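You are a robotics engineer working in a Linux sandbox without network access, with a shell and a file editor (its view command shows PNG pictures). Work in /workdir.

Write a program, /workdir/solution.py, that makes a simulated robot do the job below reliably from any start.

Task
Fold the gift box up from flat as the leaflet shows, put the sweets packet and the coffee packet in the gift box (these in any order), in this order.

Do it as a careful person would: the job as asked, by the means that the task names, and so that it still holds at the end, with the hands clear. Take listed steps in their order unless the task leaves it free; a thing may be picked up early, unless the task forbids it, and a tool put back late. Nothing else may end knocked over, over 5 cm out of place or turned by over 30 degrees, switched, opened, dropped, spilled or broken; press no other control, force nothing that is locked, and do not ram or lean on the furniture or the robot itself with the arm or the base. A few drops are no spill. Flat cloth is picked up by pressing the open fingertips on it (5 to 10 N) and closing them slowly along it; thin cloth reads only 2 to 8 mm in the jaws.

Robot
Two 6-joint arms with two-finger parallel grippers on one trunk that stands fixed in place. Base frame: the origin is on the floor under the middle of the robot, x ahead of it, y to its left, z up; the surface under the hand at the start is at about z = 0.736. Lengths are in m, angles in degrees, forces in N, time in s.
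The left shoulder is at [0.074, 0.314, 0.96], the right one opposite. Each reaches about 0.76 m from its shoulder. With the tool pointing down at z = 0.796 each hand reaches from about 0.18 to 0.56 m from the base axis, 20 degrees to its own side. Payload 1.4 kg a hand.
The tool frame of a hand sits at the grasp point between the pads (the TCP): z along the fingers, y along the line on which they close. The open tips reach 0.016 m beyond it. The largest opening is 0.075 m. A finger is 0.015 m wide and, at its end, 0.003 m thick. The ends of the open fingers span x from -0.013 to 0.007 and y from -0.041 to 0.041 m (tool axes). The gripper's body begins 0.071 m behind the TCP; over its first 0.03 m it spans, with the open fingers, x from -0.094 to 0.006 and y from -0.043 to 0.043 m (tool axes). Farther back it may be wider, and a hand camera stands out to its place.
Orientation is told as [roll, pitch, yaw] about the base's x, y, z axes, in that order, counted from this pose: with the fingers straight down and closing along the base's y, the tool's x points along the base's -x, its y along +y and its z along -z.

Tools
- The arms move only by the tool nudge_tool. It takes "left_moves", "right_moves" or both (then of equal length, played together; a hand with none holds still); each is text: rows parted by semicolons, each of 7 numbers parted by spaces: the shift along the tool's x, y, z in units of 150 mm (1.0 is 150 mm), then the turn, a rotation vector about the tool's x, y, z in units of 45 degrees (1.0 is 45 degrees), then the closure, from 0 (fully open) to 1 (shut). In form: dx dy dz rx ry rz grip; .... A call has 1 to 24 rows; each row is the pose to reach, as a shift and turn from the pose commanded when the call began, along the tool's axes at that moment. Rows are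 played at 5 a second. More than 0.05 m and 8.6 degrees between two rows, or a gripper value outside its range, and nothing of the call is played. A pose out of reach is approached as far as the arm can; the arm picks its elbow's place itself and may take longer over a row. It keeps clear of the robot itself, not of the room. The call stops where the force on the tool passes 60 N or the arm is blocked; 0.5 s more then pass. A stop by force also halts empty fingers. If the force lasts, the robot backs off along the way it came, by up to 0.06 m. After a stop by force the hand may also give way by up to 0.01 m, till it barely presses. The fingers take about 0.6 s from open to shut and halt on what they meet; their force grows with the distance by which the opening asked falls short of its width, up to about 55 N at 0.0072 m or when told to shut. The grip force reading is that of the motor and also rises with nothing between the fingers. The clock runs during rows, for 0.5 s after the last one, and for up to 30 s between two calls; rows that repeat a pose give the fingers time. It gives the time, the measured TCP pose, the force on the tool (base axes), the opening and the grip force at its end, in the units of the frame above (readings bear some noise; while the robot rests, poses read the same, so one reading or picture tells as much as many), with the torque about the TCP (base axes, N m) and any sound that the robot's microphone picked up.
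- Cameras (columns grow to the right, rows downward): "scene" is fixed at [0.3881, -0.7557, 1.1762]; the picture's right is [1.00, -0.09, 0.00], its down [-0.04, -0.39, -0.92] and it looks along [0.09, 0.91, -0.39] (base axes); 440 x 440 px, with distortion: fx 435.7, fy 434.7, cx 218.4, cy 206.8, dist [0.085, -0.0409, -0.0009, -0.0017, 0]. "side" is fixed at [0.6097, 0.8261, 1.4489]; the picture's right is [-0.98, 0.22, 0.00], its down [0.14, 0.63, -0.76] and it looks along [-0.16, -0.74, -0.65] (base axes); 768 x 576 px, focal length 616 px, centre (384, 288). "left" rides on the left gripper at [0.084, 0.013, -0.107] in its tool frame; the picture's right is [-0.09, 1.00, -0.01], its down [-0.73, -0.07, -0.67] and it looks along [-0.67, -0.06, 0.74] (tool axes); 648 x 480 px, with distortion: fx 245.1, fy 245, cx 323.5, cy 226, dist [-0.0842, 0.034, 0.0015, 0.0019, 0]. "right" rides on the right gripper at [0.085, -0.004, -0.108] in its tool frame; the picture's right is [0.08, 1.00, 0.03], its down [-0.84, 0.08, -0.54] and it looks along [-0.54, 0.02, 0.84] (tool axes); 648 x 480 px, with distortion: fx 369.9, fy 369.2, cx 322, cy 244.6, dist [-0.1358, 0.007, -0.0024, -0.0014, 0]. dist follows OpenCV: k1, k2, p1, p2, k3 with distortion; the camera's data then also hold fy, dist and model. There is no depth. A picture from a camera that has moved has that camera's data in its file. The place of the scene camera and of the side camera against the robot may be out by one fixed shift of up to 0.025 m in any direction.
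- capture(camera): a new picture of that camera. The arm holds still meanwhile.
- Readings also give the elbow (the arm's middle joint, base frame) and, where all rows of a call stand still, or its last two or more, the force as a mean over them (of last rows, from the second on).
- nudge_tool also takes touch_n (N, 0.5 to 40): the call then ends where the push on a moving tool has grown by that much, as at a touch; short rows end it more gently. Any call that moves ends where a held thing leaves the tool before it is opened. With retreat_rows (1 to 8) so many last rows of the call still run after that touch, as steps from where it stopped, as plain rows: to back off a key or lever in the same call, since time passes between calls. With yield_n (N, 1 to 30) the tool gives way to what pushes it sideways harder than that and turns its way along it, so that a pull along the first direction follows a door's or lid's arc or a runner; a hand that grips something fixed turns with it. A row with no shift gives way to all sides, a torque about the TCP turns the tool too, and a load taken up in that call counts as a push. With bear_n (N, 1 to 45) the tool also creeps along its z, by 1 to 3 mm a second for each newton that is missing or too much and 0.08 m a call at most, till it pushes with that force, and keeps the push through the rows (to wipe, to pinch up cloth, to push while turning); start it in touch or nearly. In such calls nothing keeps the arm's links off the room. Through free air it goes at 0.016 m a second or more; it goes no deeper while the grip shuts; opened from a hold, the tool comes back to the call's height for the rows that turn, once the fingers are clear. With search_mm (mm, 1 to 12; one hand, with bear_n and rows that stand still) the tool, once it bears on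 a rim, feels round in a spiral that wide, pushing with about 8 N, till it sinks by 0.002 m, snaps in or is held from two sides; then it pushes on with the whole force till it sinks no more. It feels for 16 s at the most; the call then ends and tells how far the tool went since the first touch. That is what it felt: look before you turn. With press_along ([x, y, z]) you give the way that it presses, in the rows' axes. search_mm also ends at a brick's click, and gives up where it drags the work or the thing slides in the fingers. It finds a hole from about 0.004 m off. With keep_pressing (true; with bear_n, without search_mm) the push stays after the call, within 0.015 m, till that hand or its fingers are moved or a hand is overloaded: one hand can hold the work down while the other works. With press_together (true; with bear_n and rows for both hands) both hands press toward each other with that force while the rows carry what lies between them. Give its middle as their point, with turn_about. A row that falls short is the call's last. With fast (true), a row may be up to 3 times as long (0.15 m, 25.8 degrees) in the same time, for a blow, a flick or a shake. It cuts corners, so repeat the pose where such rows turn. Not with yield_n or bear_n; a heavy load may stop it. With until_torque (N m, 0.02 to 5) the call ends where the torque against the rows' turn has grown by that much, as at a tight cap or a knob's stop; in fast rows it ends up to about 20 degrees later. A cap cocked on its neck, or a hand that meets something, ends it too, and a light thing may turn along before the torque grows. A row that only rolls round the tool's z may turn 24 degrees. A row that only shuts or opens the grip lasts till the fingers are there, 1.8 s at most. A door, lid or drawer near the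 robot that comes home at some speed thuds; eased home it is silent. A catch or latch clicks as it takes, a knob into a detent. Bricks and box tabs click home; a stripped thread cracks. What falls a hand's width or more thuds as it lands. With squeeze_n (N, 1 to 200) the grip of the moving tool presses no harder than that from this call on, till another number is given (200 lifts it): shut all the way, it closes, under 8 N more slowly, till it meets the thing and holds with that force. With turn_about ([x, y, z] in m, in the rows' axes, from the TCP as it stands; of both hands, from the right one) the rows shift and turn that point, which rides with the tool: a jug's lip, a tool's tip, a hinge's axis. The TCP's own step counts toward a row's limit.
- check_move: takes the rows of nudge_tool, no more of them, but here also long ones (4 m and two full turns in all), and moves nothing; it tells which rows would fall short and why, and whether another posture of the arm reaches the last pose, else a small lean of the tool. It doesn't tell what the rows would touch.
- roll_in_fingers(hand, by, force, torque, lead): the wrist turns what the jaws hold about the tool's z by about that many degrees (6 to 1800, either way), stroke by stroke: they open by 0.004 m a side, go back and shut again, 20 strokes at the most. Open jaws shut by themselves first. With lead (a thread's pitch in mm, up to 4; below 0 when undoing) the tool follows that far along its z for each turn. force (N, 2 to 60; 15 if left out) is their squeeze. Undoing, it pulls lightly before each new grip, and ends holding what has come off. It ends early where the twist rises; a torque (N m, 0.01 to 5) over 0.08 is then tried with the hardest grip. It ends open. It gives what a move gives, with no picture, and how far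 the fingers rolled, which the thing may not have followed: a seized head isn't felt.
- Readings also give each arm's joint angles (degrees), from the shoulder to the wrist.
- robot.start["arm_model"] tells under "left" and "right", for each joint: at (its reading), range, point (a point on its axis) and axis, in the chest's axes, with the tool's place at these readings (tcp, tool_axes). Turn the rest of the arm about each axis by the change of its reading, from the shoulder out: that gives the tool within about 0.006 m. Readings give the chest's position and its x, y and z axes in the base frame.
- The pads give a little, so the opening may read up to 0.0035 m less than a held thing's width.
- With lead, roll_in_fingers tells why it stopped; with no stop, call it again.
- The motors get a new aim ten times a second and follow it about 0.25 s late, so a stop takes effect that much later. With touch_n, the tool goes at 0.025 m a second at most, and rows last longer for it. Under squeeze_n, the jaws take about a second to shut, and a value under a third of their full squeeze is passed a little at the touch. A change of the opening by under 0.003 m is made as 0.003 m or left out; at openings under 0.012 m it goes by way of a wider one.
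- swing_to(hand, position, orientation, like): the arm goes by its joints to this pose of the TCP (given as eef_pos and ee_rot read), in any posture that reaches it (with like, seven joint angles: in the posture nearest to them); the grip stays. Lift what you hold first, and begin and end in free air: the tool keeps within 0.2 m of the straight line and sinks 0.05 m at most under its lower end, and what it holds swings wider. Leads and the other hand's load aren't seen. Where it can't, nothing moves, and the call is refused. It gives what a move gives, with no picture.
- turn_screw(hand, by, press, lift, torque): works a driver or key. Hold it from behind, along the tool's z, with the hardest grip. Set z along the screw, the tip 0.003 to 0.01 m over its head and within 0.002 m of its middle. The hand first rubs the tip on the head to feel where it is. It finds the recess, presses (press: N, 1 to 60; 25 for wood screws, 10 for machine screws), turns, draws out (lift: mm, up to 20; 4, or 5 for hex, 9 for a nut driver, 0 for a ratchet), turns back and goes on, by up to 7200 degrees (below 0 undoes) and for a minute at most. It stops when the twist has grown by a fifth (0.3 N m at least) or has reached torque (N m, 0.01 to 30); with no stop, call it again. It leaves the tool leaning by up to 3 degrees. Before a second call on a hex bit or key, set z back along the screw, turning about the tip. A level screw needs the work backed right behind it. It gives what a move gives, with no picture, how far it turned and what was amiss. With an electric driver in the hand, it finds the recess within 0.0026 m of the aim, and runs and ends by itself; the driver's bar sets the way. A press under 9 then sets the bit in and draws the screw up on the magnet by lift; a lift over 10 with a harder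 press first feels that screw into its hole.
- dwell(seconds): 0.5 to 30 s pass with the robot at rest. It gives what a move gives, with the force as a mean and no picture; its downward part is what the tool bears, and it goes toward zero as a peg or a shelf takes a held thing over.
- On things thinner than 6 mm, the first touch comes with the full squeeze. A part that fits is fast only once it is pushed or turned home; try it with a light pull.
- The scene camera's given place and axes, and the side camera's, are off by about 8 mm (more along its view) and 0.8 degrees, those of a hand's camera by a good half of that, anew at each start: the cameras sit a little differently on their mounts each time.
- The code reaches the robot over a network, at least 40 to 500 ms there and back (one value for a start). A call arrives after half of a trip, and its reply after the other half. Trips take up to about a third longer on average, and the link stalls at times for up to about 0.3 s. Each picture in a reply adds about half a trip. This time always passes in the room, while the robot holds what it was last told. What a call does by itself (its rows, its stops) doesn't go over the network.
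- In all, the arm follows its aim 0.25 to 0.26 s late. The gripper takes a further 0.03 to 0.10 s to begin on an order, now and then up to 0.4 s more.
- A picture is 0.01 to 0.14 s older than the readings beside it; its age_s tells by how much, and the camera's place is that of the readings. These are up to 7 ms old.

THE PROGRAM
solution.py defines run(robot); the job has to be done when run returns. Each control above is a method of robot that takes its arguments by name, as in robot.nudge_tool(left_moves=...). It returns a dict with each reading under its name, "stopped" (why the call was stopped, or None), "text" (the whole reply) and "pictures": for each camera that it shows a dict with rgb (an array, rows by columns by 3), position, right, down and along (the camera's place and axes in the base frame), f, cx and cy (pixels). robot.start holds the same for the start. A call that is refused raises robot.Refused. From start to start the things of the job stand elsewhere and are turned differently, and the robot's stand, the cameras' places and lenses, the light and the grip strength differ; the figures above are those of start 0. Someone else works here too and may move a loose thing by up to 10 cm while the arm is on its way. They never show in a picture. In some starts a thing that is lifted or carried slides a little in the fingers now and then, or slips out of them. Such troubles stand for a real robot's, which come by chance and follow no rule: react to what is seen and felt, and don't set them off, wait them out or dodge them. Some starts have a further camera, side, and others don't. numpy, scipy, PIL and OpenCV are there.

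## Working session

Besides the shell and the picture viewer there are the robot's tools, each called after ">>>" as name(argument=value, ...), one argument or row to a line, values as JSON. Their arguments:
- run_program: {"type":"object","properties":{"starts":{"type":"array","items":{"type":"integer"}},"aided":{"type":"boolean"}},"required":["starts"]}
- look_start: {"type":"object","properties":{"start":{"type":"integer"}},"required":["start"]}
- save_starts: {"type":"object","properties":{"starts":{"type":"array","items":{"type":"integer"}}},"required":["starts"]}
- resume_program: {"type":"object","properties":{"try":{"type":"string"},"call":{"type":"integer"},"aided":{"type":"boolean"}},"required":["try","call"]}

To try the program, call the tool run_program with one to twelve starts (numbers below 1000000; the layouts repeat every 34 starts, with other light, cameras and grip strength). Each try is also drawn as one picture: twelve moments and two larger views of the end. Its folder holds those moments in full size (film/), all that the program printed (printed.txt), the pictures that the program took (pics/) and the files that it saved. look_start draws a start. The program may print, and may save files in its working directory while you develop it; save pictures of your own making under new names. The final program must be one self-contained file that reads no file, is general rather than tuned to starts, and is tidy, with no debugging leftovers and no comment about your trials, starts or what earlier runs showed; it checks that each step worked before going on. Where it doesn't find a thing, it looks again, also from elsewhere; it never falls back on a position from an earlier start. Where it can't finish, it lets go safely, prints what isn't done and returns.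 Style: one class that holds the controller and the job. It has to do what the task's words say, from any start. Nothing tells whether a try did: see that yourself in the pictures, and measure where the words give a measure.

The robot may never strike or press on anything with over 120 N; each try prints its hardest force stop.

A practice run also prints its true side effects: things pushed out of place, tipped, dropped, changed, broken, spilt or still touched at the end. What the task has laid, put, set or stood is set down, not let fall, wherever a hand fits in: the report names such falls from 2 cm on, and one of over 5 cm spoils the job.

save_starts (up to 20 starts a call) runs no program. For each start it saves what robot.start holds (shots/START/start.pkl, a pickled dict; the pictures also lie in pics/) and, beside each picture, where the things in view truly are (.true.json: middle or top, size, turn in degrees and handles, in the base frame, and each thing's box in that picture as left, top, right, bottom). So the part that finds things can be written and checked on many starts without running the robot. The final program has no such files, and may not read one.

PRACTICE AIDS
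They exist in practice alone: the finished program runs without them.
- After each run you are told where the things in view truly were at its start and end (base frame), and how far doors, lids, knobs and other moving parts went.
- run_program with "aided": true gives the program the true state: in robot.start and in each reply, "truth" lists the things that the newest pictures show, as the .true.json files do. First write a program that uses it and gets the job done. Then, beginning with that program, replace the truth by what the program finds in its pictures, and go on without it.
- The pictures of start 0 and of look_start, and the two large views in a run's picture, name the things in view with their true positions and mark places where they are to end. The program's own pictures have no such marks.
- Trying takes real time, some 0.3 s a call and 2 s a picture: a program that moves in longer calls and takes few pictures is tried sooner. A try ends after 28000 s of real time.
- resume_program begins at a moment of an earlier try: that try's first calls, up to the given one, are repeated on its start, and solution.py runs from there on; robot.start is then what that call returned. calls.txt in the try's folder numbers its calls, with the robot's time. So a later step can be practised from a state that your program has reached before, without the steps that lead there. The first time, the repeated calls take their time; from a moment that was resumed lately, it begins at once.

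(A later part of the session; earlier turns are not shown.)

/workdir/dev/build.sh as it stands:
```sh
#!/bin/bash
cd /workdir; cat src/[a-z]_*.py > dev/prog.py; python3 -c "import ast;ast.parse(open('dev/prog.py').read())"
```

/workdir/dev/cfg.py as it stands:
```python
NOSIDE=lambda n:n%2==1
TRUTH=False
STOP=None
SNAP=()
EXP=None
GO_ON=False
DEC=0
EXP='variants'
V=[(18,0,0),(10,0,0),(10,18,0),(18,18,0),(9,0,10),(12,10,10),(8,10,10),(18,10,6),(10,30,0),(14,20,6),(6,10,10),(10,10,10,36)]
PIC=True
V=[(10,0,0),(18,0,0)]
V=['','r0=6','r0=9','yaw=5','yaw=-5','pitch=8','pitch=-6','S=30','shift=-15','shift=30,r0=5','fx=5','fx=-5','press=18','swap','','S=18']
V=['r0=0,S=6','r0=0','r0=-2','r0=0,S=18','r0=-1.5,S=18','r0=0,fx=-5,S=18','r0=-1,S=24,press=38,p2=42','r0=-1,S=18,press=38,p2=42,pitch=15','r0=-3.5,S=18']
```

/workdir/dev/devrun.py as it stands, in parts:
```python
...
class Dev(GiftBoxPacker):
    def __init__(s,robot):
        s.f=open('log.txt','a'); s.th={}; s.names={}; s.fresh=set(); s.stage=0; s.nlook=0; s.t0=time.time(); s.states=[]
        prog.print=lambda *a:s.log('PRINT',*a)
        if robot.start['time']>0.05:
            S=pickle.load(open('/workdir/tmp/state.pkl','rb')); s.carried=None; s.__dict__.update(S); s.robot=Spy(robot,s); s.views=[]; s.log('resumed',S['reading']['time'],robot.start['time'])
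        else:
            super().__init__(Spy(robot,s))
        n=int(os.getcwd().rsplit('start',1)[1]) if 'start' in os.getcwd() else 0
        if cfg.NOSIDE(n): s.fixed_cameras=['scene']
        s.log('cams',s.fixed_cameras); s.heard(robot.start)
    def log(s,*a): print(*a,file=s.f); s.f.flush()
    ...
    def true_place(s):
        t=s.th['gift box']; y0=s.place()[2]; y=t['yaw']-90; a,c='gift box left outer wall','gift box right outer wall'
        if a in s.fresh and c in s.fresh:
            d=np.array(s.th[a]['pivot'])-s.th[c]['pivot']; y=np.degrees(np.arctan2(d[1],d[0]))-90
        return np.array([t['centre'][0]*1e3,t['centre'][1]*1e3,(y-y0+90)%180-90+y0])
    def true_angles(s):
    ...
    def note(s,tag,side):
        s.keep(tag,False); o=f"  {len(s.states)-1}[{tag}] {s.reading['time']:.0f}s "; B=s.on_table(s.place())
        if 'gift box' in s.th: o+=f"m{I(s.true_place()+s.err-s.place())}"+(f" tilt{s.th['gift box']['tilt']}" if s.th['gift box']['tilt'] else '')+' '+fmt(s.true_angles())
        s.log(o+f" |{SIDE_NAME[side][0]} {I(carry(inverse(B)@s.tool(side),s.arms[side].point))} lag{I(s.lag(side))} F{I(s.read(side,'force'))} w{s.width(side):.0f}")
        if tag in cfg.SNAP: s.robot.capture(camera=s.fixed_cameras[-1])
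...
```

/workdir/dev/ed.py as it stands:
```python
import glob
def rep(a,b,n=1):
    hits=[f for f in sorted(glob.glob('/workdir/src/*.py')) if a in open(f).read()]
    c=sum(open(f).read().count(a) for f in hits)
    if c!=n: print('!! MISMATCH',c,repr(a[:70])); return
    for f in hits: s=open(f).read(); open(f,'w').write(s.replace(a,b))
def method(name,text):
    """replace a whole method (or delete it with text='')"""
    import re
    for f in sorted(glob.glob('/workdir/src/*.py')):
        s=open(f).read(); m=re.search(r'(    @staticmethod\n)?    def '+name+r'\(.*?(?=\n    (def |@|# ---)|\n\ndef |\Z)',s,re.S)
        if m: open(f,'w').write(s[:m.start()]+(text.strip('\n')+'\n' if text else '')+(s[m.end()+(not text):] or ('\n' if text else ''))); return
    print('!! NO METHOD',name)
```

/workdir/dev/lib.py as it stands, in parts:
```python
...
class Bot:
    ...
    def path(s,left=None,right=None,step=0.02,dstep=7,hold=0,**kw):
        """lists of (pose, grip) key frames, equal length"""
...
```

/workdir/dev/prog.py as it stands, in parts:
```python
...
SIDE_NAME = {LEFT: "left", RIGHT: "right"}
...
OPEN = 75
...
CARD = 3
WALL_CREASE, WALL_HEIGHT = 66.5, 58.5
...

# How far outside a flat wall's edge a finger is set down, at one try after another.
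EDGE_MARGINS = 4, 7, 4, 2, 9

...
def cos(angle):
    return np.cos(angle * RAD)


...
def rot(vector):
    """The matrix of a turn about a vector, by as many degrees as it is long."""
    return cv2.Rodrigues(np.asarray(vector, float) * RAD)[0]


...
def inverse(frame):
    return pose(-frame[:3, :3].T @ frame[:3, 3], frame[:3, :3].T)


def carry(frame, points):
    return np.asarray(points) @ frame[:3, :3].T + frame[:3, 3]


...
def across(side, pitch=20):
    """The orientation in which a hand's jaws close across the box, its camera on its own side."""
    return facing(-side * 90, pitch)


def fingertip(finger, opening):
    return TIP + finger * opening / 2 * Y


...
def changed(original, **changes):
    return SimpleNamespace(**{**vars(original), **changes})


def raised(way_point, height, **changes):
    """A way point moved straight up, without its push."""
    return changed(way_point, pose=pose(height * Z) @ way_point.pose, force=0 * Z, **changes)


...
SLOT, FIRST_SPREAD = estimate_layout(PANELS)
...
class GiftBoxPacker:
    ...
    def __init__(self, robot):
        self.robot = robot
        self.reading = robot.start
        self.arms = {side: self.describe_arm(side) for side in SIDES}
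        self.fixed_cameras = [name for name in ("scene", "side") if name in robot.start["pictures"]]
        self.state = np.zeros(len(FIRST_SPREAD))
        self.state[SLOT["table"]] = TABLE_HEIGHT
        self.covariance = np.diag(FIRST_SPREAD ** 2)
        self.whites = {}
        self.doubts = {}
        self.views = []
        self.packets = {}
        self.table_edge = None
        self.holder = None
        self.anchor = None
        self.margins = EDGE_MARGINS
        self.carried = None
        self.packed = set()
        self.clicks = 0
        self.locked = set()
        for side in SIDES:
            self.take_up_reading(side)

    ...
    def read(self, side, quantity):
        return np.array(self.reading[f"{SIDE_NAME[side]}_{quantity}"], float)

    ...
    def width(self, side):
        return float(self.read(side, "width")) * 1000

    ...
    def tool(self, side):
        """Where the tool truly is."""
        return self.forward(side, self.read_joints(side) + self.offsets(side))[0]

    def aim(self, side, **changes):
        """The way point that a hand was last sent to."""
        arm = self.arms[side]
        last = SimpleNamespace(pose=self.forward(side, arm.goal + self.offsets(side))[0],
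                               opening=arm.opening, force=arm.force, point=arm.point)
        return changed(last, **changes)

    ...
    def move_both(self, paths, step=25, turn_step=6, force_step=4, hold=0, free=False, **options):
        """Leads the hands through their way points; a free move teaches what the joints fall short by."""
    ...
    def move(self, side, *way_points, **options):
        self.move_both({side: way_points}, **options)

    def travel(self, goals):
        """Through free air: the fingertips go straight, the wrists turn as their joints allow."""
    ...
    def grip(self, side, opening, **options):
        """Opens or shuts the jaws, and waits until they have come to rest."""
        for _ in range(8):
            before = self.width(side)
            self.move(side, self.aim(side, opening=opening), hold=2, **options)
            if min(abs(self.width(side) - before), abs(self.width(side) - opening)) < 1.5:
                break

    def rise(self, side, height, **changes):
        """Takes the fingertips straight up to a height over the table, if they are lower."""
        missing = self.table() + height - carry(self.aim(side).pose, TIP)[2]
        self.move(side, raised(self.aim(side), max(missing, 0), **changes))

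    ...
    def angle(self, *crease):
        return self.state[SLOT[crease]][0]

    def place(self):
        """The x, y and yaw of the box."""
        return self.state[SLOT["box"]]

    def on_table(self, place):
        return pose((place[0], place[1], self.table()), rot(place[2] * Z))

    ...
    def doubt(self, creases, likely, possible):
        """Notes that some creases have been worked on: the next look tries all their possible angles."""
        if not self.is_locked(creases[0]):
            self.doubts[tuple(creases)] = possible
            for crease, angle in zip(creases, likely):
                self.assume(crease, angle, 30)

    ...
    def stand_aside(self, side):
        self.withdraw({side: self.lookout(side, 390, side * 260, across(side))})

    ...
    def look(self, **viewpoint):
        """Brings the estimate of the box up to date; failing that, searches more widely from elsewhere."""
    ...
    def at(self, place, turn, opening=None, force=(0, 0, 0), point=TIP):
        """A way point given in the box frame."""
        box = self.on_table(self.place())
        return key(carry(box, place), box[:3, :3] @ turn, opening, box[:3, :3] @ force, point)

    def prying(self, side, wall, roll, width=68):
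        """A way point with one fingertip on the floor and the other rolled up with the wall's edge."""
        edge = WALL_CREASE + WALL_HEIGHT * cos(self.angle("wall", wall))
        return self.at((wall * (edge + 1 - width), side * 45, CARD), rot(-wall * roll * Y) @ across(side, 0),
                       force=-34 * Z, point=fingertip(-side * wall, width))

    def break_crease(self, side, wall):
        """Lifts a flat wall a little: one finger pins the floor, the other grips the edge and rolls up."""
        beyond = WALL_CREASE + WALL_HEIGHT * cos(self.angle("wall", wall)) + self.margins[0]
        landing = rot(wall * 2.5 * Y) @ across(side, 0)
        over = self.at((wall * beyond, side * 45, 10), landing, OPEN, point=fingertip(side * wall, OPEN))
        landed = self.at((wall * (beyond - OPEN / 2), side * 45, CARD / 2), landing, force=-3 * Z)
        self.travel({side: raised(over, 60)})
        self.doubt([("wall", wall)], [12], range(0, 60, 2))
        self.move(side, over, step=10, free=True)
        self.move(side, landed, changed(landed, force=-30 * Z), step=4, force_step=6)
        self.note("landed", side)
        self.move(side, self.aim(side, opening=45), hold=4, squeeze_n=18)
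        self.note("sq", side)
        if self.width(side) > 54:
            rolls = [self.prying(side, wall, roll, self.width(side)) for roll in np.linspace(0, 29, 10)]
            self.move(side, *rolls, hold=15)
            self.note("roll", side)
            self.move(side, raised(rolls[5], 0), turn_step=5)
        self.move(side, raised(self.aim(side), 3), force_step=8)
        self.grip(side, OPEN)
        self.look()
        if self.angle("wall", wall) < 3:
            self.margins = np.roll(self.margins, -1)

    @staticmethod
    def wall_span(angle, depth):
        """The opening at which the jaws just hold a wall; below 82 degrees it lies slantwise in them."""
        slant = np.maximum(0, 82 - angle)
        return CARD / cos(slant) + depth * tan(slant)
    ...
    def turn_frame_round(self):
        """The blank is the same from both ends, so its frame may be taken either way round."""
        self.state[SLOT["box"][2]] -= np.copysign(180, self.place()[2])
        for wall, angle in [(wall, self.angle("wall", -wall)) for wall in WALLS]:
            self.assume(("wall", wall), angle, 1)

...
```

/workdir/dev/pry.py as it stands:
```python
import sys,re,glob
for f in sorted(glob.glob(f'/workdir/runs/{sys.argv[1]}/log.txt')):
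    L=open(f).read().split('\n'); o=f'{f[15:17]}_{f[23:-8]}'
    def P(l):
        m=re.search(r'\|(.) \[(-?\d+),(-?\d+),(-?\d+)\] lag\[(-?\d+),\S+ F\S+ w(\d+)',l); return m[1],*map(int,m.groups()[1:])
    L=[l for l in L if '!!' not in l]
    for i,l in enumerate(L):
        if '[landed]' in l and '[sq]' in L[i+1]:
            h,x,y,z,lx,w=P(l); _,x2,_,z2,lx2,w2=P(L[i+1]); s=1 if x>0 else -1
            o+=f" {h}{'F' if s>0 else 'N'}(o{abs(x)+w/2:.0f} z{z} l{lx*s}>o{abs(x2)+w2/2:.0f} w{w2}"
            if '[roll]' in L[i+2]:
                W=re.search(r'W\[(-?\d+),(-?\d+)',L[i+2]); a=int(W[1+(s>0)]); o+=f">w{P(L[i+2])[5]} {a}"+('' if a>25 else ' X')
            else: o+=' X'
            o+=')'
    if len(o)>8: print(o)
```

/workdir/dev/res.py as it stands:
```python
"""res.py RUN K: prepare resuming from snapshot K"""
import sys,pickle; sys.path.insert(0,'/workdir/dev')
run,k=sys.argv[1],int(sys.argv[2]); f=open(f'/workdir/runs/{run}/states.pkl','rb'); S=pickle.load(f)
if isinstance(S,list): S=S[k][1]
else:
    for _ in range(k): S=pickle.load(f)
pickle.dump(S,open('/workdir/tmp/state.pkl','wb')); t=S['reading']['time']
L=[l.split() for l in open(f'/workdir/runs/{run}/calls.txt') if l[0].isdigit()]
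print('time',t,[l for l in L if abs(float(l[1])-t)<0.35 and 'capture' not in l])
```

```bash
cd /workdir && for r in 067 068 069 070; do grep -v '!!' runs/${r}_start22/log.txt | cut -c1-170; done; python3 dev/pry.py '06[356]*'; python3 dev/sum.py 066 22 0 5
```

```text
resumed 59.0 59.0
cams ['scene', 'side']
r1 S18 sh0 n0 p30: o120,-10 w75 a0 | o123,-3 w60 a0 | o112,7 w49 a0 rest0
r1 S10 sh0 n0 p30: o119,-10 w75 a0 | o124,-3 w65 a0 | o104,6 w47 a0 rest0
r1 S10 sh18 n0 p30: o121,-10 w74 a0 | o124,-3 w65 a0 | o103,5 w49 a0 rest0
r1 S18 sh18 n0 p30: o121,-10 w74 a0 | o123,-3 w60 a0 | o108,5 w45 a0 rest0
r1 S9 sh0 n10 p30: o121,-10 w74 a0 | o120,-3 w65 a2 | o102,4 w50 a0 rest0
r1 S12 sh10 n10 p30: o120,-10 w74 a0 | o120,-3 w65 a2 | o100,4 w46 a0 rest0
r1 S8 sh10 n10 p30: o121,-10 w75 a0 | o121,-3 w66 a2 | o100,4 w46 a0 rest0
r1 S18 sh10 n6 p30: o121,-10 w74 a0 | o121,-1 w61 a3 | o109,5 w45 a0 rest0
r1 S10 sh30 n0 p30: o120,-10 w74 a0 | o123,-3 w65 a0 | o115,8 w60 a0 rest0
r1 S14 sh20 n6 p30: o122,-10 w75 a0 | o120,-3 w65 a2 | o112,7 w59 a0 rest0
r1 S6 sh10 n10 p30: o121,-10 w74 a0 | o120,-2 w65 a2 | o100,4 w46 a0 rest0
r1 S10 sh10 n10 p36: o120,-11 w74 a0 | o118,-7 w65 a2 | o99,4 w45 a0 rest0
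resumed 59.0 59.0
cams ['scene', 'side']
r1 S10 sh0 n0 p30: g0 F[-8  0 26] o120,-10 w75 a0 | g9 F[ 8  3 25] o123,-3 w62 a0 | g10 F[-1  0 26] o120,-2 w62 a2 | g8 F[ 0 -2 26] o120,0 w62 a5 | g7 F[-1 -1 28] o119,4 
r1 S18 sh0 n0 p30: g0 F[-7 -2 23] o119,-10 w75 a0 | g15 F[ 9  2 24] o123,-3 w57 a1 | g15 F[ 0 -2 27] o120,-3 w57 a2 | g14 F[-2 -1 28] o119,0 w55 a5 | g15 F[ 0 -2 26] o119
resumed 59.0 59.0
cams ['scene', 'side']
r1 : o119,-10 w75 a0 | o122,-3 w63 a0 w61 a6 w60 a12 w44 a0 rest0
r1 r0=6: o121,-10 w74 a0 | o125,-3 w51 a0 w44 a-0 w44 a-0 w44 a-0 rest0
r1 r0=9: o122,-10 w74 a0 | o126,-3 w50 a0 w44 a-0 w44 a-0 w43 a-0 rest0
r1 yaw=5: o119,-10 w75 a-0 | o123,-3 w61 a0 w61 a5 w45 a0 w45 a0 rest0
r1 yaw=-5: o120,-10 w74 a0 | o124,-3 w63 a0 w63 a4 w47 a0 w44 a0 rest0
r1 pitch=8: o120,-9 w74 a0 | o124,-2 w62 a0 w61 a6 w61 a12 w44 a0 rest0
r1 pitch=-6: o121,-10 w75 a0 | o123,-3 w61 a0 w61 a4 w60 a11 w46 a0 rest0
r1 S=30: o120,-10 w74 a0 | o120,-2 w47 a0 w45 a0 w45 a0 w44 a0 rest0
r1 shift=-15: o120,-10 w75 a0 | o122,-3 w61 a0 w61 a5 w60 a10 w45 a0 rest0
r1 shift=30,r0=5: o122,-9 w74 a0 | o124,-3 w50 a0 w44 a0 w44 a0 w44 a0 rest0
r1 fx=5: o124,-7 w74 a0 | o124,-2 w58 a0 w57 a5 w56 a10 w44 a0 rest0
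r1 fx=-5: o117,-10 w75 a0 | o120,-4 w67 a-0 w67 a5 w65 a12 w45 a0 rest0
r1 press=18: o126,-3 w74 a0 | o123,-0 w55 a1 w45 a-0 w45 a-0 w44 a-0 rest-0
l1 : o124,1 w74 a0 | o99,-3 w47 a0 w44 a0 w44 a0 w44 a0 rest-0
l1 S=18: o119,-2 w74 a0 | o93,-3 w45 a0 w45 a0 w45 a0 w44 a0 rest0
resumed 59.0 59.0
cams ['scene', 'side']
r1 r0=0,S=6: o119,-8 w75 a0 | o123,-2 w73 a-0 w45 a1 w45 a1 w45 a1 w45 a1 rest1
r1 r0=0: o119,-8 w74 a1 | o123,-2 w73 a1 w71 a9 w69 a0 w53 a0 w46 a0 rest0
r1 r0=-2: o123,-5 w75 a0 | o110,-0 w57 a-0 w47 a0 w44 a0 w44 a0 w44 a0 rest0
r1 r0=0,S=18: o120,-8 w75 a0 | o121,-2 w66 a1 w46 a1 w46 a1 w46 a1 w46 a1 rest1
r1 r0=-1.5,S=18: o122,-6 w75 a1 | o110,-1 w53 a-0 w46 a0 w46 a0 w45 a0 w45 a0 rest0
r1 r0=0,fx=-5,S=18: o116,-9 w74 a0 | o119,-3 w68 a0 w50 a0 w44 a0 w44 a0 w44 a0 rest0
r1 r0=-1,S=24,press=38,p2=42: o119,-8 w74 a0 | o108,-7 w54 a-0 w45 a0 w44 a0 w44 a0 w44 a0 rest0
r1 r0=-1,S=18,press=38,p2=42,pitch=15: o119,-6 w74 a0 | o110,-6 w57 a-0 w45 a0 w44 a0 w44 a0 w44 a0 rest0
r1 r0=-3.5,S=18: o123,-3 w74 a0 | o100,-1 w48 a0 w45 a-0 w45 a0 w45 a0 w44 a0 rest0
63_1 lF(o122 z-9 l8>o126 w65>w63 35) lN(o140 z-6 l-10>o130 w69>w65 40)
63_10 lF(o128 z-7 l7>o128 w67>w64 36) rN(o136 z-6 l-7>o130 w71>w56 36)
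63_11 rF(o122 z-6 l8>o125 w70>w54 34) lN(o136 z-7 l-7>o130 w69>w54 35)
63_12 rF(o122 z-5 l8>o126 w69>w54 34) rN(o136 z-4 l-7>o128 w67>w44 5 X) rN(o138 z-3 l-8>o128 w67>w54 40)
63_13 lN(o131 z-4 l-5>o130 w58>w45 0 X) lN(o132 z-5 l-4>o132 w69>w66 38) lF(o125 z-11 l7>o124 w61>w59 34)
65_14 lF(o120 z-9 l8>o124 w66>w54 34) lN(o136 z-5 l-8>o128 w70>w44 12 X)
65_15 rF(o120 z-7 l9>o125 w70>w66 40) lN(o134 z-4 l-5>o128 w71>w67 41)
65_16 rN(o140 z-4 l-11>o126 w65>w62 37) rF(o120 z-5 l9>o124 w70>w66 40)
65_18 rF(o120 z-3 l9>o126 w73>w69 42) rN(o135 z-3 l-7>o132 w66>w63 38)
65_35 lF(o122 z-9 l7>o125 w66>w64 36) lN(o137 z-5 l-8>o130 w70>w66 40)
65_43 lN(o134 z-4 l-4>o126 w71>w67 40) lF(o120 z-6 l10>o121 w66>w63 36)
66_20 rN(o136 z-4 l-8>o130 w68>w45 13 X) rF(o121 z-7 l7>o122 w65>w54 33)
66_22 rF(o120 z-7 l8>o123 w60>w44 0 X) rF(o123 z-8 l8>o122 w59>w45 0 X) rF(o120 z-7 l9>o122 w61>w44 0 X) rF(o118 z-5 l9>o122 w49 X) rF(o126 z-7 l9>o124 w57>w43 0 X) rF(o122 z-7 l7>o122 w60>w44 0 X) rF(o124 z-7 l8>o124 w57>w44 0 X) rF(o120 z-7 l8>o122 w59>w44 0 X) rF(o118 z-7 l9>o122 w57>w44 0 X) rF(o126 z-7 l8>o124 w57>w45 0 X) rF(o120 z-7 l8>o123 w60>w44 0 X) rF(o124 z-7 l9>o123 w56>w44 0 X)
66_27 lN(o130 z-7 l-3>o126 w71>w67 41) lF(o118 z-8 l10>o124 w65>w62 36)
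66_32 rN(o134 z-6 l-7>o129 w74>w69 39) rF(o122 z-11 l7>o124 w65>w62 36)
66_33 lF(o121 z0 l8>o125 w58>w43 0 X) lF(o125 z-2 l7>o128 w71>w67 40) rN(o139 z-6 l-7>o131 w68>w61 39)
66_53 rN(o130 z-6 l-6>o130 w69>w66 38) rF(o122 z-8 l7>o124 w65>w62 36)
== 0 putting the sweets aside
under10 sweets [354,305,-13] 0.79 err[6,0,1]
  1[lowered] m[0,0,0] W[0,0] |l [15,445,20] lag[-4,-1,-1] F[1,1,4] w75
  2[gripped] m[0,0,0] |l [10,446,9] lag[0,-2,0] F[-4,-1,1] w45
  3[set down] m[0,0,0] |l [51,504,8] lag[-1,0,-3] F[1,1,5] w45
under11 sweets [392,370,3] 0.8 err[7,0,1]
look12 q0.94 [370,-138,3] W[0,0] err[3,1,-1] z-1
== 4 raising the long walls
  5[far 49 False] m[0,0,0] |r [-3,-92,0] lag[-2,0,0] F[6,-2,2] w75
```

```bash
cd /workdir && cat > dev/exp.py <<'EOF'
from prog import *
import cfg
def pry(s,side,wall,S=12,F=0,press=30,top=27,margin=4,r0=2.5,hold=4,p2=34,y=45,pin=35,mode='pin',tag='',br=0.7):
    def st():
        x=carry(inverse(s.on_table(s.place()))@s.tool(side),fingertip(side*wall,s.width(side)))
        return f" o{abs(x[0]):.0f},{x[2]:.0f} w{s.width(side):.0f} a{s.true_angles()['wall',wall]:.0f} F{s.read(side,'force').round()}"
    beyond = WALL_CREASE + WALL_HEIGHT + margin
    base=across(side,0)
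    landing = rot(wall * r0 * Y) @ base
    over = s.at((wall * beyond, side * y, 10), landing, OPEN, point=fingertip(side * wall, OPEN))
    landed = s.at((wall * (beyond - OPEN / 2), side * y, CARD / 2), landing, force=-3 * Z)
    R=s.on_table(s.place())[:3,:3]
    pinned=s.at((-wall*20,-side*50,CARD),across(-side,25),0) if mode=='pin' else s.at((-wall*(125+10),side*10,0),across(-side,25),0)
    s.travel({side: raised(over, 30),-side:raised(pinned,30)})
    s.move_both({side:[over],-side:[raised(pinned,8)]}, step=10, free=True)
    s.move_both({side:[landed, changed(landed, force=-press * Z)],-side:[pinned,changed(pinned,force=-pin*Z)]}, step=4, force_step=6)
    o=f'{SIDE_NAME[side][0]}{wall} {tag}:'+st()
    s.move_both({side:[s.aim(side,opening=45,force=R@(-wall*F,0,-press))],-side:[s.aim(-side,force=R@(wall*F*br,0,-pin))]}, hold=hold, squeeze_n=S)
    o+=' |'+st(); w=s.width(side)
    rolls = [s.at((wall*(126-w),side*y,CARD),rot(-wall*roll*Y)@base,force=(-wall*F,0,-p2),point=fingertip(-side*wall,w)) for roll in np.arange(0, top+.1, 3)]
    for i in range(2,len(rolls)):
        s.move(side,*rolls[i*(i>2):i+1]); o+=f" {s.width(side):.0f}:{s.true_angles()['wall',wall]:.0f}"
        if s.width(side)<48: break
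    s.move_both({side:[raised(rolls[i//2], 0)],-side:[raised(pinned,0)]}, turn_step=5)
    s.move_both({side:[raised(s.aim(side), 3)],-side:[raised(pinned,25)]}, force_step=8)
    s.grip(side, OPEN,squeeze_n=200); s.rise(side,35)
    o+=f" moved{(s.true_place()+s.err-s.place()).round()}"
    s.state[SLOT['box']]=s.true_place()+s.err
    s.log(o+f" rest{s.true_angles()['wall',wall]:.0f}")
    return s.true_angles()['wall',wall]
def variants(s):
    options = []
    for turned in (True, False):
        s.turn_frame_round()
        options += [(s.strain(side, wall), turned, side, wall) for side, wall in product(SIDES, WALLS)]
    strain, turned, side, wall = min(options)
    if turned: s.turn_frame_round()
    s.stand_aside(-side)
    for v in cfg.V:
        if v=='swap': side=-side; s.stand_aside(-side); continue
        if v=='wall': wall=-wall; continue
        pry(s,side,wall,tag=v,**eval(f'dict({v})'))
EOF
head -7 dev/cfg.py > tmp/c && cp tmp/c dev/cfg.py && cat >> dev/cfg.py <<'EOF'
EXP='variants'
V=['S=12,F=10,top=15','S=15,F=18,top=15','S=20,F=24,top=15','S=20,F=24,top=15,r0=5','S=20,F=24,top=15,mode="stop",pin=20','wall','S=12,top=15','S=18,top=15','S=15,F=18,top=15','S=20,F=24,top=15,r0=5']
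EOF
python3 dev/res.py 066_start22 4; cat solution.py
```

```text
time 59.0 [['45', '59.0', 's', 'nudge_tool']]
import sys; sys.path.insert(0,'/workdir/dev')
from devrun import Dev
def run(robot):
    Dev(robot).work()
```

>>> resume_program(
  try="066_start22",
  call=45,
  aided=true,
)

```text
start 22: the program ran to its end; ended at 88 s after 15 calls; force stops 0; side effects: giftbox is still touched; picture: runs/071_start22/film.png
truly, at the start (base frame, m): gift box middle [0.367, -0.139, 0.747], turned -86.0 degrees; sweets packet middle [0.348, 0.305, 0.76], turned -14.0 degrees; gift box inside top [0.371, -0.139, 0.748], turned -86.0 degrees; coffee packet middle [0.245, -0.373, 0.762], turned -18.0 degrees; gift box right front ear middle [0.282, -0.28, 0.747], turned to 0.0 degrees (shut 90.0, open 0.0); gift box left front ear middle [0.263, -0.011, 0.747], turned to 0.0 degrees (shut 90.0, open 0.0); gift box right outer wall middle [0.376, -0.276, 0.747], turned to 0.0 degrees (shut 90.0, open 0.0); gift box left wall top middle [0.355, 0.031, 0.747], turned to 0.0 degrees (shut 90.0, open 0.0); gift box left inner wall middle [0.353, 0.062, 0.747], turned to 0.0 degrees (shut 90.0, open 0.0); gift box right wall top middle [0.378, -0.308, 0.747], turned to 0.0 degrees (shut 90.0, open 0.0); gift box left outer wall middle [0.357, -0.002, 0.747], turned to 0.0 degrees (shut 90.0, open 0.0); gift box front wall middle [0.271, -0.145, 0.747], turned to 0.0 degrees (shut 90.0, open 0.0); gift box right inner wall middle [0.38, -0.34, 0.747], turned to 0.0 degrees (shut 90.0, open 0.0); gift box right back ear middle [0.47, -0.267, 0.747], turned to 0.0 degrees (shut 90.0, open 0.0); gift box left back ear middle [0.452, 0.002, 0.747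], turned to 0.0 degrees (shut 90.0, open 0.0); gift box back wall middle [0.462, -0.132, 0.747], turned to 0.0 degrees (shut 90.0, open 0.0)
truly, at the end (base frame, m): gift box middle [0.366, -0.139, 0.747], turned -86.0 degrees; sweets packet middle [0.385, 0.37, 0.76], turned 2.0 degrees; gift box inside top [0.37, -0.139, 0.748], turned -86.0 degrees; coffee packet middle [0.245, -0.373, 0.762], turned -18.0 degrees; gift box back wall middle [0.461, -0.133, 0.747], turned to 0.0 degrees (shut 90.0, open 0.0); gift box left outer wall middle [0.357, -0.002, 0.747], turned to 0.1 degrees (shut 90.0, open 0.0); gift box right back ear middle [0.469, -0.267, 0.747], turned to 0.0 degrees (shut 90.0, open 0.0); gift box front wall middle [0.271, -0.145, 0.747], turned to 0.0 degrees (shut 90.0, open 0.0); gift box left wall top middle [0.355, 0.031, 0.747], turned to -0.0 degrees (shut 90.0, open 0.0); gift box left front ear middle [0.263, -0.011, 0.747], turned to 0.0 degrees (shut 90.0, open 0.0); gift box left back ear middle [0.451, 0.002, 0.747], turned to 0.0 degrees (shut 90.0, open 0.0); gift box right outer wall middle [0.375, -0.276, 0.747], turned to 0.1 degrees (shut 90.0, open 0.0); gift box left inner wall middle [0.352, 0.062, 0.747], turned to -0.0 degrees (shut 90.0, open 0.0); gift box right wall top middle [0.377, -0.308, 0.747], turned to -0.0 degrees (shut 90.0, open 0.0); gift box right inner wall middle [0.38, -0.34, 0.747], turned to -0.0 degrees (shut 90.0, open 0.0); gift box right front ear middle [0.281, -0.28, 0.747], turned to 0.0 degrees (shut 90.0, open 0.0)
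truly, parts that move: gift box right front ear turns from 90 (shut) to 0 (open) degrees: 0 at the start, 0 to 0 on the way, 0 at the end; gift box left front ear turns from 90 (shut) to 0 (open) degrees: 0 at the start, 0 to 0 on the way, 0 at the end; gift box right outer wall turns from 90 (shut) to 0 (open) degrees: 0 at the start, 0 to 0.1 on the way, 0.1 at the end; gift box left wall top turns from 90 (shut) to 0 (open) degrees: 0 at the start, 0 to 0 on the way, -0 at the end; gift box left inner wall turns from 90 (shut) to 0 (open) degrees: 0 at the start, 0 to 0 on the way, -0 at the end; gift box right wall top turns from 90 (shut) to 0 (open) degrees: 0 at the start, 0 to 0 on the way, -0 at the end; gift box left outer wall turns from 90 (shut) to 0 (open) degrees: 0 at the start, 0 to 0.1 on the way, 0.1 at the end; gift box front wall turns from 90 (shut) to 0 (open) degrees: 0 at the start, 0 to 0 on the way, 0 at the end
```

```bash
cd /workdir && grep -v 'left the tool' runs/071_start22/log.txt | cut -c1-220
```

```text
resumed 59.0 59.0
cams ['scene', 'side']
   !! the right forearm leant on something, up to 10 N
   !! the right forearm leant on something, up to 17 N
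   !! left hand out of reach, approached as far as the arm can: row 2 (row 2: the arm would meet the other arm; short by 0.017 m and 3.0 degrees)
   !! the right forearm leant on something, up to 17 N
GAVE UP the robot is in its own way
   !! left hand out of reach, approached as far as the arm can: row 6 (row 6: the arm would meet the other arm; short by 0.01 m and 1.0 degrees)
   !! the right forearm leant on something, up to 21 N
PRINT While letting go: the robot is in its own way
   !! right hand out of reach, approached as far as the arm can: row 7 (row 7: the arm would meet the other arm; short by 0.006 m and 0.0 degrees)
   !! the right forearm leant on something, up to 8 N
PRINT While letting go: the robot is in its own way
   !! left hand out of reach, approached as far as the arm can: row 6 (row 6: the arm would meet the other arm; short by 0.012 m and 0.0 degrees)
   !! the right forearm leant on something, up to 7 N
PRINT While letting go: the robot is in its own way
   !! right hand out of reach, approached as far as the arm can: row 6 (row 6: the arm would meet the other arm; short by 0.017 m and 1.0 degrees)
PRINT While letting go: the robot is in its own way
time 87 real 38 cpu 1
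```

```bash
cd /workdir && grep -v '!!' runs/068_start22/log.txt | tr '|' '\n' | cut -c1-100; ls runs/068_start22/pics | head -30; grep -h -A3 '\[landed\]' runs/066_start20/log.txt runs/065_start14/log.txt runs/063_start12/log.txt| cut -c1-150 | head -40
```

```text
resumed 59.0 59.0
cams ['scene', 'side']
r1 S10 sh0 n0 p30: g0 F[-8  0 26] o120,-10 w75 a0 
 g9 F[ 8  3 25] o123,-3 w62 a0 
 g10 F[-1  0 26] o120,-2 w62 a2 
 g8 F[ 0 -2 26] o120,0 w62 a5 
 g7 F[-1 -1 28] o119,4 w61 a9 
 g0 F[-2 -1 28] o118,7 w44 a0 rest0
r1 S18 sh0 n0 p30: g0 F[-7 -2 23] o119,-10 w75 a0 
 g15 F[ 9  2 24] o123,-3 w57 a1 
 g15 F[ 0 -2 27] o120,-3 w57 a2 
 g14 F[-2 -1 28] o119,0 w55 a5 
 g15 F[ 0 -2 26] o119,3 w55 a8 
 g0 F[-3 -3 27] o118,6 w44 a0 rest0
064_right.json
064_right.png
068_right.json
068_right.png
071_right.json
071_right.png
075_right.json
075_right.png
078_right.json
078_right.png
082_right.json
082_right.png
093_right.json
093_right.png
097_right.json
097_right.png
100_right.json
100_right.png
104_right.json
104_right.png
107_right.json
107_right.png
110_right.json
110_right.png
  6[landed] 66s m[0,0,0] W[0,0] |r [-99,-49,-4] lag[8,1,6] F[3,-2,30] w74
  7[sq] 67s m[-3,1,0] W[0,0] |r [-96,-45,0] lag[4,-2,1] F[-1,-1,20] w68
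  8[roll] 74s m[-4,2,0] W[13,0] |r [-59,-47,-4] lag[3,2,6] F[0,0,27] w45
look13 82s q0.94 [463,-148,-21] W[12,0] err[6,0,0] z0
--
  18[landed] 128s m[0,0,0] W[61,0] |r [84,-46,-7] lag[7,1,9] F[-4,-2,31] w74
  19[sq] 130s m[4,0,0] W[61,0] |r [89,-45,-1] lag[3,0,3] F[2,2,24] w65
  20[roll] 136s m[3,0,0] W[60,33] |r [55,-44,-7] lag[5,-1,11] F[1,0,30] w54
look15 145s q0.93 [404,-50,-1] W[59,12] err[7,0,0] z-0
--
  12[landed] 138s m[0,0,0] W[0,0] |l [83,44,-9] lag[8,-1,10] F[1,-1,30] w75
  13[sq] 140s m[1,0,0] W[0,0] |l [91,45,-2] lag[0,0,4] F[-3,0,25] w66
  14[roll] 147s m[0,0,0] W[0,34] |l [53,42,-9] lag[6,1,12] F[0,1,28] w54
look16 157s q0.94 [377,65,-16] W[0,14] err[-7,2,0] z-3
--
  24[landed] 211s m[0,0,0] W[0,63] |l [-99,47,-5] lag[8,-2,6] F[-1,2,30] w75
  25[sq] 213s m[-1,0,0] W[0,63] |l [-93,46,1] lag[2,-1,1] F[-3,0,23] w70
  26[roll] 220s m[-7,2,-1] tilt9 W[12,62] L[0,0|2,0,0] R[0,0|2,0,0] |l [-67,50,-6] lag[12,-5,7] F[2,-2,25] w44
look18 230s q0.96 [435,47,1] W[13,63] err[-5,2,0] z-3
--
  6[landed] 64s m[0,0,0] W[0,0] |r [85,-49,-5] lag[8,1,7] F[-2,0,31] w75
  7[sq] 65s m[1,0,0] W[0,0] |r [91,-46,0] lag[1,1,1] F[1,1,26] w69
  8[roll] 72s m[1,0,0] W[0,34] |r [58,-45,-6] lag[-2,2,9] F[1,-2,26] w54
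   !! stopped in row 9 (right hand): the held thing left the tool; the commanded pose is now the measured one
--
  18[landed] 126s m[0,0,0] W[1,63] |r [-98,-49,-4] lag[7,4,5] F[1,2,32] w75
  19[sq] 128s m[-2,0,0] W[1,63] |r [-94,-44,1] lag[3,-1,1] F[2,0,24] w67
  20[roll] 134s m[-3,0,0] W[5,63] |r [-52,-46,-3] lag[-6,2,6] F[0,1,28] w44
look15 143s q0.95 [428,-72,-1] W[4,61] err[4,2,0] z1
--
  23[landed] 154s m[0,0,0] W[5,62] |r [-100,-48,-3] lag[8,3,5] F[2,-2,32] w75
  24[sq] 156s m[-2,0,0] W[5,62] |r [-94,-45,1] lag[2,0,0] F[1,0,22] w67
  25[roll] 162s m[-2,0,0] W[40,62] |r [-67,-47,0] lag[9,2,2] F[5,5,27] w54
   !! stopped in row 9 (right hand): the held thing left the tool; the commanded pose is now the measured one
```

```bash
cd /workdir && cp dev/exp.py dev/exp2h.py && cat > dev/exp.py <<'EOF'
from prog import *
import cfg
def pry(s,side,wall,S=12,F=0,F0=None,press=30,top=15,margin=4,r0=2.5,hold=4,p2=34,y=45,tag='',S2=None,dr=1.5,piv=0):
    A=lambda:s.true_angles()['wall',wall]
    def st():
        x=carry(inverse(s.on_table(s.place()))@s.tool(side),fingertip(side*wall,s.width(side)))
        return f" o{abs(x[0]):.0f},{x[2]:.0f} w{s.width(side):.0f} a{A():.0f}"
    beyond = WALL_CREASE + WALL_HEIGHT + margin
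    base=across(side,0)
    landing = rot(wall * r0 * Y) @ base
    over = s.at((wall * beyond, side * y, 10), landing, OPEN, point=fingertip(side * wall, OPEN))
    landed = s.at((wall * (beyond - OPEN / 2), side * y, CARD / 2), landing, force=-3 * Z)
    R=s.on_table(s.place())[:3,:3]
    s.travel({side: raised(over, 30)})
    s.move(side, over, step=10, free=True)
    s.move(side, landed, changed(landed, force=-press * Z), step=4, force_step=6)
    o=f'{SIDE_NAME[side][0]}{wall} {tag}:'+st()
    s.move(side, s.aim(side, opening=45,force=R@(-wall*(F if F0 is None else F0),0,-press)), hold=hold, squeeze_n=S)
    o+=' |'+st(); w=s.width(side)
    rolls = [s.at((wall*(126-w),side*y,CARD),rot(-wall*roll*Y)@base,force=(-wall*F,0,-p2),point=fingertip(-side*wall,w)) for roll in np.arange(0, top+.1, dr)]
    for i in range(len(rolls)):
        s.move(side,rolls[i],**({'squeeze_n':S2} if S2 and i>0 else {})); o+=f" {s.width(side):.0f}:{A():.1f}:g{s.read(side,'grasp_force'):.0f}"
        if s.width(side)<48 or A()>15: break
    s.move(side,raised(rolls[i//2], 0), turn_step=5)
    s.move(side,raised(s.aim(side), 3), force_step=8)
    s.grip(side, OPEN,squeeze_n=200); s.rise(side,35)
    o+=f" moved{(s.true_place()+s.err-s.place()).round()}"
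    s.state[SLOT['box']]=s.true_place()+s.err
    s.log(o+f" rest{A():.0f}")
def variants(s):
    options = []
    for turned in (True, False):
        s.turn_frame_round()
        options += [(s.strain(side, wall), turned, side, wall) for side, wall in product(SIDES, WALLS)]
    strain, turned, side, wall = min(options)
    if turned: s.turn_frame_round()
    s.stand_aside(-side)
    for v in cfg.V:
        if v=='swap': side=-side; s.stand_aside(-side); continue
        if v=='wall': wall=-wall; continue
        pry(s,side,wall,tag=v,**eval(f'dict({v})'))
EOF
head -7 dev/cfg.py > tmp/c && cp tmp/c dev/cfg.py && cat >> dev/cfg.py <<'EOF'
EXP='variants'
V=['S=8,F=3','S=12,F=5','S=12,F=9,F0=5','S=12,F=9,F0=5,p2=44,S2=17','S=12,F=13,F0=5,p2=44,S2=20','S=12,F=9,r0=4','S=10,F=9,r0=6,p2=44,S2=17','wall','S=12','S=12,r0=5','S=12,F=8,r0=5,F0=3']
EOF
```

```text
(no output)
```

>>> resume_program(
  try="066_start22",
  call=45,
  aided=true,
)

```text
start 22: the program ran to its end; ended at 264 s after 135 calls; force stops 0; side effects: none; picture: runs/072_start22/film.png
truly, at the start (base frame, m): gift box middle [0.367, -0.139, 0.747], turned -86.0 degrees; sweets packet middle [0.348, 0.305, 0.76], turned -14.0 degrees; gift box inside top [0.371, -0.139, 0.748], turned -86.0 degrees; coffee packet middle [0.245, -0.373, 0.762], turned -18.0 degrees; gift box right front ear middle [0.282, -0.28, 0.747], turned to 0.0 degrees (shut 90.0, open 0.0); gift box left front ear middle [0.263, -0.011, 0.747], turned to 0.0 degrees (shut 90.0, open 0.0); gift box right outer wall middle [0.376, -0.276, 0.747], turned to 0.0 degrees (shut 90.0, open 0.0); gift box left wall top middle [0.355, 0.031, 0.747], turned to 0.0 degrees (shut 90.0, open 0.0); gift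 box left inner wall middle [0.353, 0.062, 0.747], turned to 0.0 degrees (shut 90.0, open 0.0); gift box right wall top middle [0.378, -0.308, 0.747], turned to 0.0 degrees (shut 90.0, open 0.0); gift box left outer wall middle [0.357, -0.002, 0.747], turned to 0.0 degrees (shut 90.0, open 0.0); gift box front wall middle [0.271, -0.145, 0.747], turned to 0.0 degrees (shut 90.0, open 0.0); gift box right inner wall middle [0.38, -0.34, 0.747], turned to 0.0 degrees (shut 90.0, open 0.0); gift box right back ear middle [0.47, -0.267, 0.747], turned to 0.0 degrees (shut 90.0, open 0.0); gift box left back ear middle [0.452, 0.002, 0.747], turned to 0.0 degrees (shut 90.0, open 0.0); gift box back wall middle [0.462, -0.132, 0.747], turned to 0.0 degrees (shut 90.0, open 0.0)
truly, at the end (base frame, m): gift box middle [0.361, -0.139, 0.747], turned -87.0 degrees; sweets packet middle [0.385, 0.37, 0.76], turned 2.0 degrees; gift box inside top [0.365, -0.139, 0.748], turned -87.0 degrees; coffee packet middle [0.245, -0.373, 0.762], turned -18.0 degrees; gift box right front ear middle [0.274, -0.279, 0.747], turned to 0.0 degrees (shut 90.0, open 0.0); gift box right wall top middle [0.37, -0.309, 0.747], turned to -0.0 degrees (shut 90.0, open 0.0); gift box right outer wall middle [0.369, -0.277, 0.747], turned to 0.2 degrees (shut 90.0, open 0.0); gift box right inner wall middle [0.372, -0.341, 0.747], turned to -0.0 degrees (shut 90.0, open 0.0); gift box front wall middle [0.266, -0.145, 0.747], turned to 0.0 degrees (shut 90.0, open 0.0); gift box right back ear middle [0.463, -0.269, 0.748], turned to 0.0 degrees (shut 90.0, open 0.0); gift box back wall middle [0.457, -0.134, 0.748], turned to 1.5 degrees (shut 90.0, open 0.0); gift box left front ear middle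 [0.26, -0.01, 0.747], turned to 0.0 degrees (shut 90.0, open 0.0); gift box left outer wall middle [0.354, -0.002, 0.747], turned to 0.2 degrees (shut 90.0, open 0.0); gift box left inner wall middle [0.35, 0.062, 0.747], turned to -0.0 degrees (shut 90.0, open 0.0); gift box left wall top middle [0.352, 0.03, 0.747], turned to -0.0 degrees (shut 90.0, open 0.0); gift box left back ear middle [0.448, 0.0, 0.748], turned to 0.0 degrees (shut 90.0, open 0.0)
truly, parts that move: gift box right front ear turns from 90 (shut) to 0 (open) degrees: 0 at the start, 0 to 0 on the way, 0 at the end; gift box left front ear turns from 90 (shut) to 0 (open) degrees: 0 at the start, 0 to 0 on the way, 0 at the end; gift box right outer wall turns from 90 (shut) to 0 (open) degrees: 0 at the start, 0 to 0.3 on the way, 0.2 at the end; gift box left wall top turns from 90 (shut) to 0 (open) degrees: 0 at the start, 0 to 0 on the way, -0 at the end; gift box left inner wall turns from 90 (shut) to 0 (open) degrees: 0 at the start, 0 to 0 on the way, -0 at the end; gift box right wall top turns from 90 (shut) to 0 (open) degrees: 0 at the start, 0 to 0 on the way, -0 at the end; gift box left outer wall turns from 90 (shut) to 0 (open) degrees: 0 at the start, 0 to 0.2 on the way, 0.2 at the end; gift box front wall turns from 90 (shut) to 0 (open) degrees: 0 at the start, 0 to 9.3 on the way, 0 at the end
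```

```bash
cd /workdir && grep -v 'left the tool' runs/072_start22/log.txt | cut -c1-280
```

```text
resumed 59.0 59.0
cams ['scene', 'side']
r1 S=8,F=3: o119,-10 w75 a0 | o119,-4 w61 a0 61:1.8:g7 61:3.5:g7 61:5.2:g7 61:6.7:g6 61:8.2:g6 61:9.7:g6 60:0.0:g0 45:0.0:g0 moved[-1.  0. -0.] rest0
r1 S=12,F=5: o119,-10 w74 a-0 | o114,-10 w65 a-0 65:1.5:g9 65:3.1:g9 65:5.1:g9 65:6.9:g8 65:8.5:g8 65:10.1:g8 62:12.2:g11 62:13.6:g10 60:0.2:g0 45:0.2:g0 moved[ 0.  0. -0.] rest0
r1 S=12,F=9,F0=5: o120,-10 w74 a0 | o115,-10 w66 a0 66:2.5:g10 66:3.8:g9 66:5.9:g9 66:7.4:g9 66:9.2:g8 65:10.8:g8 65:12.4:g7 65:13.7:g7 52:0.1:g0 44:0.1:g0 moved[0. 0. 0.] rest0
r1 S=12,F=9,F0=5,p2=44,S2=17: o121,-10 w74 a0 | o114,-10 w65 a0 65:1.1:g7 65:2.9:g16 65:4.7:g15 65:6.5:g15 65:8.3:g14 65:9.9:g14 65:11.7:g16 64:13.3:g16 64:15.1:g14 moved[-1.  0.  0.] rest0
r1 S=12,F=13,F0=5,p2=44,S2=20: o119,-10 w75 a0 | o114,-10 w65 a0 65:1.2:g8 64:4.4:g16 64:5.8:g16 64:7.5:g16 64:9.0:g16 64:10.8:g17 64:12.7:g16 64:14.6:g16 63:16.4:g16 moved[-2.  0. -1.] rest1
r1 S=12,F=9,r0=4: o121,-10 w74 a1 | o114,-10 w55 a1 55:3.2:g9 55:4.8:g9 55:6.1:g10 55:7.7:g10 55:8.9:g9 55:10.9:g9 55:12.0:g9 55:13.7:g9 55:15.1:g9 moved[-2.  0. -0.] rest3
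r1 S=10,F=9,r0=6,p2=44,S2=17: o120,-9 w74 a3 | o114,-10 w47 a2 47:1.6:g7 moved[1. 0. 0.] rest2
r-1 S=12: o138,-3 w75 a0 | o125,0 w63 a0 63:2.2:g9 63:2.8:g9 63:5.0:g8 63:6.4:g8 62:8.1:g8 62:9.3:g8 46:0.0:g0 moved[0. 0. 0.] rest0
   !! right hand out of reach, approached as far as the arm can: row 8 (row 8: the arm would meet the robot's body; short by 0.004 m and 1.0 degrees)
GAVE UP the robot is in its own way
time 264 real 204 cpu 1
```

```bash
cd /workdir
cat > tmp/e.py <<'EOF'
import sys; sys.path.insert(0,'/workdir/dev')
from ed import *
rep("force=-34 * Z, point=fingertip(-side * wall, width))","force=(-wall * 13, 0, -44), point=fingertip(-side * wall, width))")
method('break_crease','''
    def break_crease(self, side, wall):
        """Lifts a flat wall a little: one finger pins the floor, the other bears on the edge and rolls up."""
        margin, tilt = self.landings[0]
        beyond = WALL_CREASE + WALL_HEIGHT * cos(self.angle("wall", wall)) + margin
        landing = rot(wall * tilt * Y) @ across(side, 0)
        over = self.at((wall * beyond, side * 45, 10), landing, OPEN, point=fingertip(side * wall, OPEN))
        middle = wall * (beyond - OPEN / 2), side * 45, CARD / 2
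        self.travel({side: raised(over, 60)})
        self.doubt([("wall", wall)], [12], range(0, 60, 2))
        self.move(side, over, step=10, free=True)
        self.move(side, *(self.at(middle, landing, force=-press * Z) for press in (3, 30)), step=4, force_step=6)
        self.note("landed", side)
        self.move(side, self.at(middle, landing, 65, (-wall * 7, 0, -30)), hold=2, squeeze_n=15)
        self.note("pre", side)
        self.move(side, changed(self.prying(side, wall, 0), opening=45), force_step=6)
        self.note("sq", side)
        if self.width(side) > 54:
            rolls = [self.prying(side, wall, roll, self.width(side)) for roll in np.linspace(0, 29, 15)]
            self.move(side, *rolls, hold=15, squeeze_n=21)
            self.note("roll", side)
            self.move(side, raised(rolls[8], 0), turn_step=5, force_step=5)
        self.move(side, raised(self.aim(side), 3), force_step=8)
        self.grip(side, OPEN)
        self.look()
        if self.angle("wall", wall) < 3:
            self.landings = np.roll(self.landings, -1, axis=0)
''')
rep('''# How far outside a flat wall's edge a finger is set down, at one try after another.
EDGE_MARGINS = 4, 7, 4, 2, 9''','''# How far outside a flat wall's edge a finger is set down and how the hand tilts, at one try after another.
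LANDINGS = (4, 2.5), (7, 4.5), (4, 1), (2, 2.5), (9, 3.5)''')
rep("self.margins = EDGE_MARGINS","self.landings = LANDINGS")
EOF
python3 tmp/e.py; dev/build.sh; head -7 dev/cfg.py > tmp/c && cp tmp/c dev/cfg.py; sed -i "s/^STOP=None/STOP='raise_walls'/" dev/cfg.py
sed -i "s/s.carried=None; s.__dict__.update(S)/s.carried=None; s.landings=LANDINGS; s.__dict__.update(S)/" dev/devrun.py
cat > dev/pry.py <<'EOF'
import sys,re,glob
for f in sorted(glob.glob(f'/workdir/runs/{sys.argv[1]}/log.txt')):
    L=open(f).read().split('\n'); o=f'{f[15:17]}_{f[23:-8]}'
    def P(l):
        m=re.search(r'\|(.) \[(-?\d+),(-?\d+),(-?\d+)\] lag\[(-?\d+),\S+ F(\S+) w(\d+)',l); return m[1],*map(eval,m.groups()[1:])
    def M(l): return int(re.search(r' m\[(-?\d+)',l)[1])
    L=[l for l in L if '!!' not in l]
    for i,l in enumerate(L):
        if '[landed]' in l and '[sq]' in L[i+2]:
            h,x,y,z,lx,_,w=P(l); _,x2,_,z2,lx2,_,w2=P(L[i+2]); s=1 if x>0 else -1
            o+=f" {h}{'F' if s>0 else 'N'}(o{abs(x)+w/2:.0f} z{z}>w{P(L[i+1])[6]}>o{abs(x2)+(34+w2/2):.0f} w{w2} m{M(L[i+2])*s}"
            if '[roll]' in L[i+3]:
                W=re.search(r'W\[(-?\d+),(-?\d+)',L[i+3]); a=int(W[1+(s>0)]); o+=f">w{P(L[i+3])[6]} m{M(L[i+3])*s} F{sum(v*v for v in P(L[i+3])[5])**.5:.0f} {a}"+('' if a>25 else ' X')
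            else: o+=' X'
            o+=')'
    if len(o)>8: print(o)
EOF
```

```text
(no output)
```

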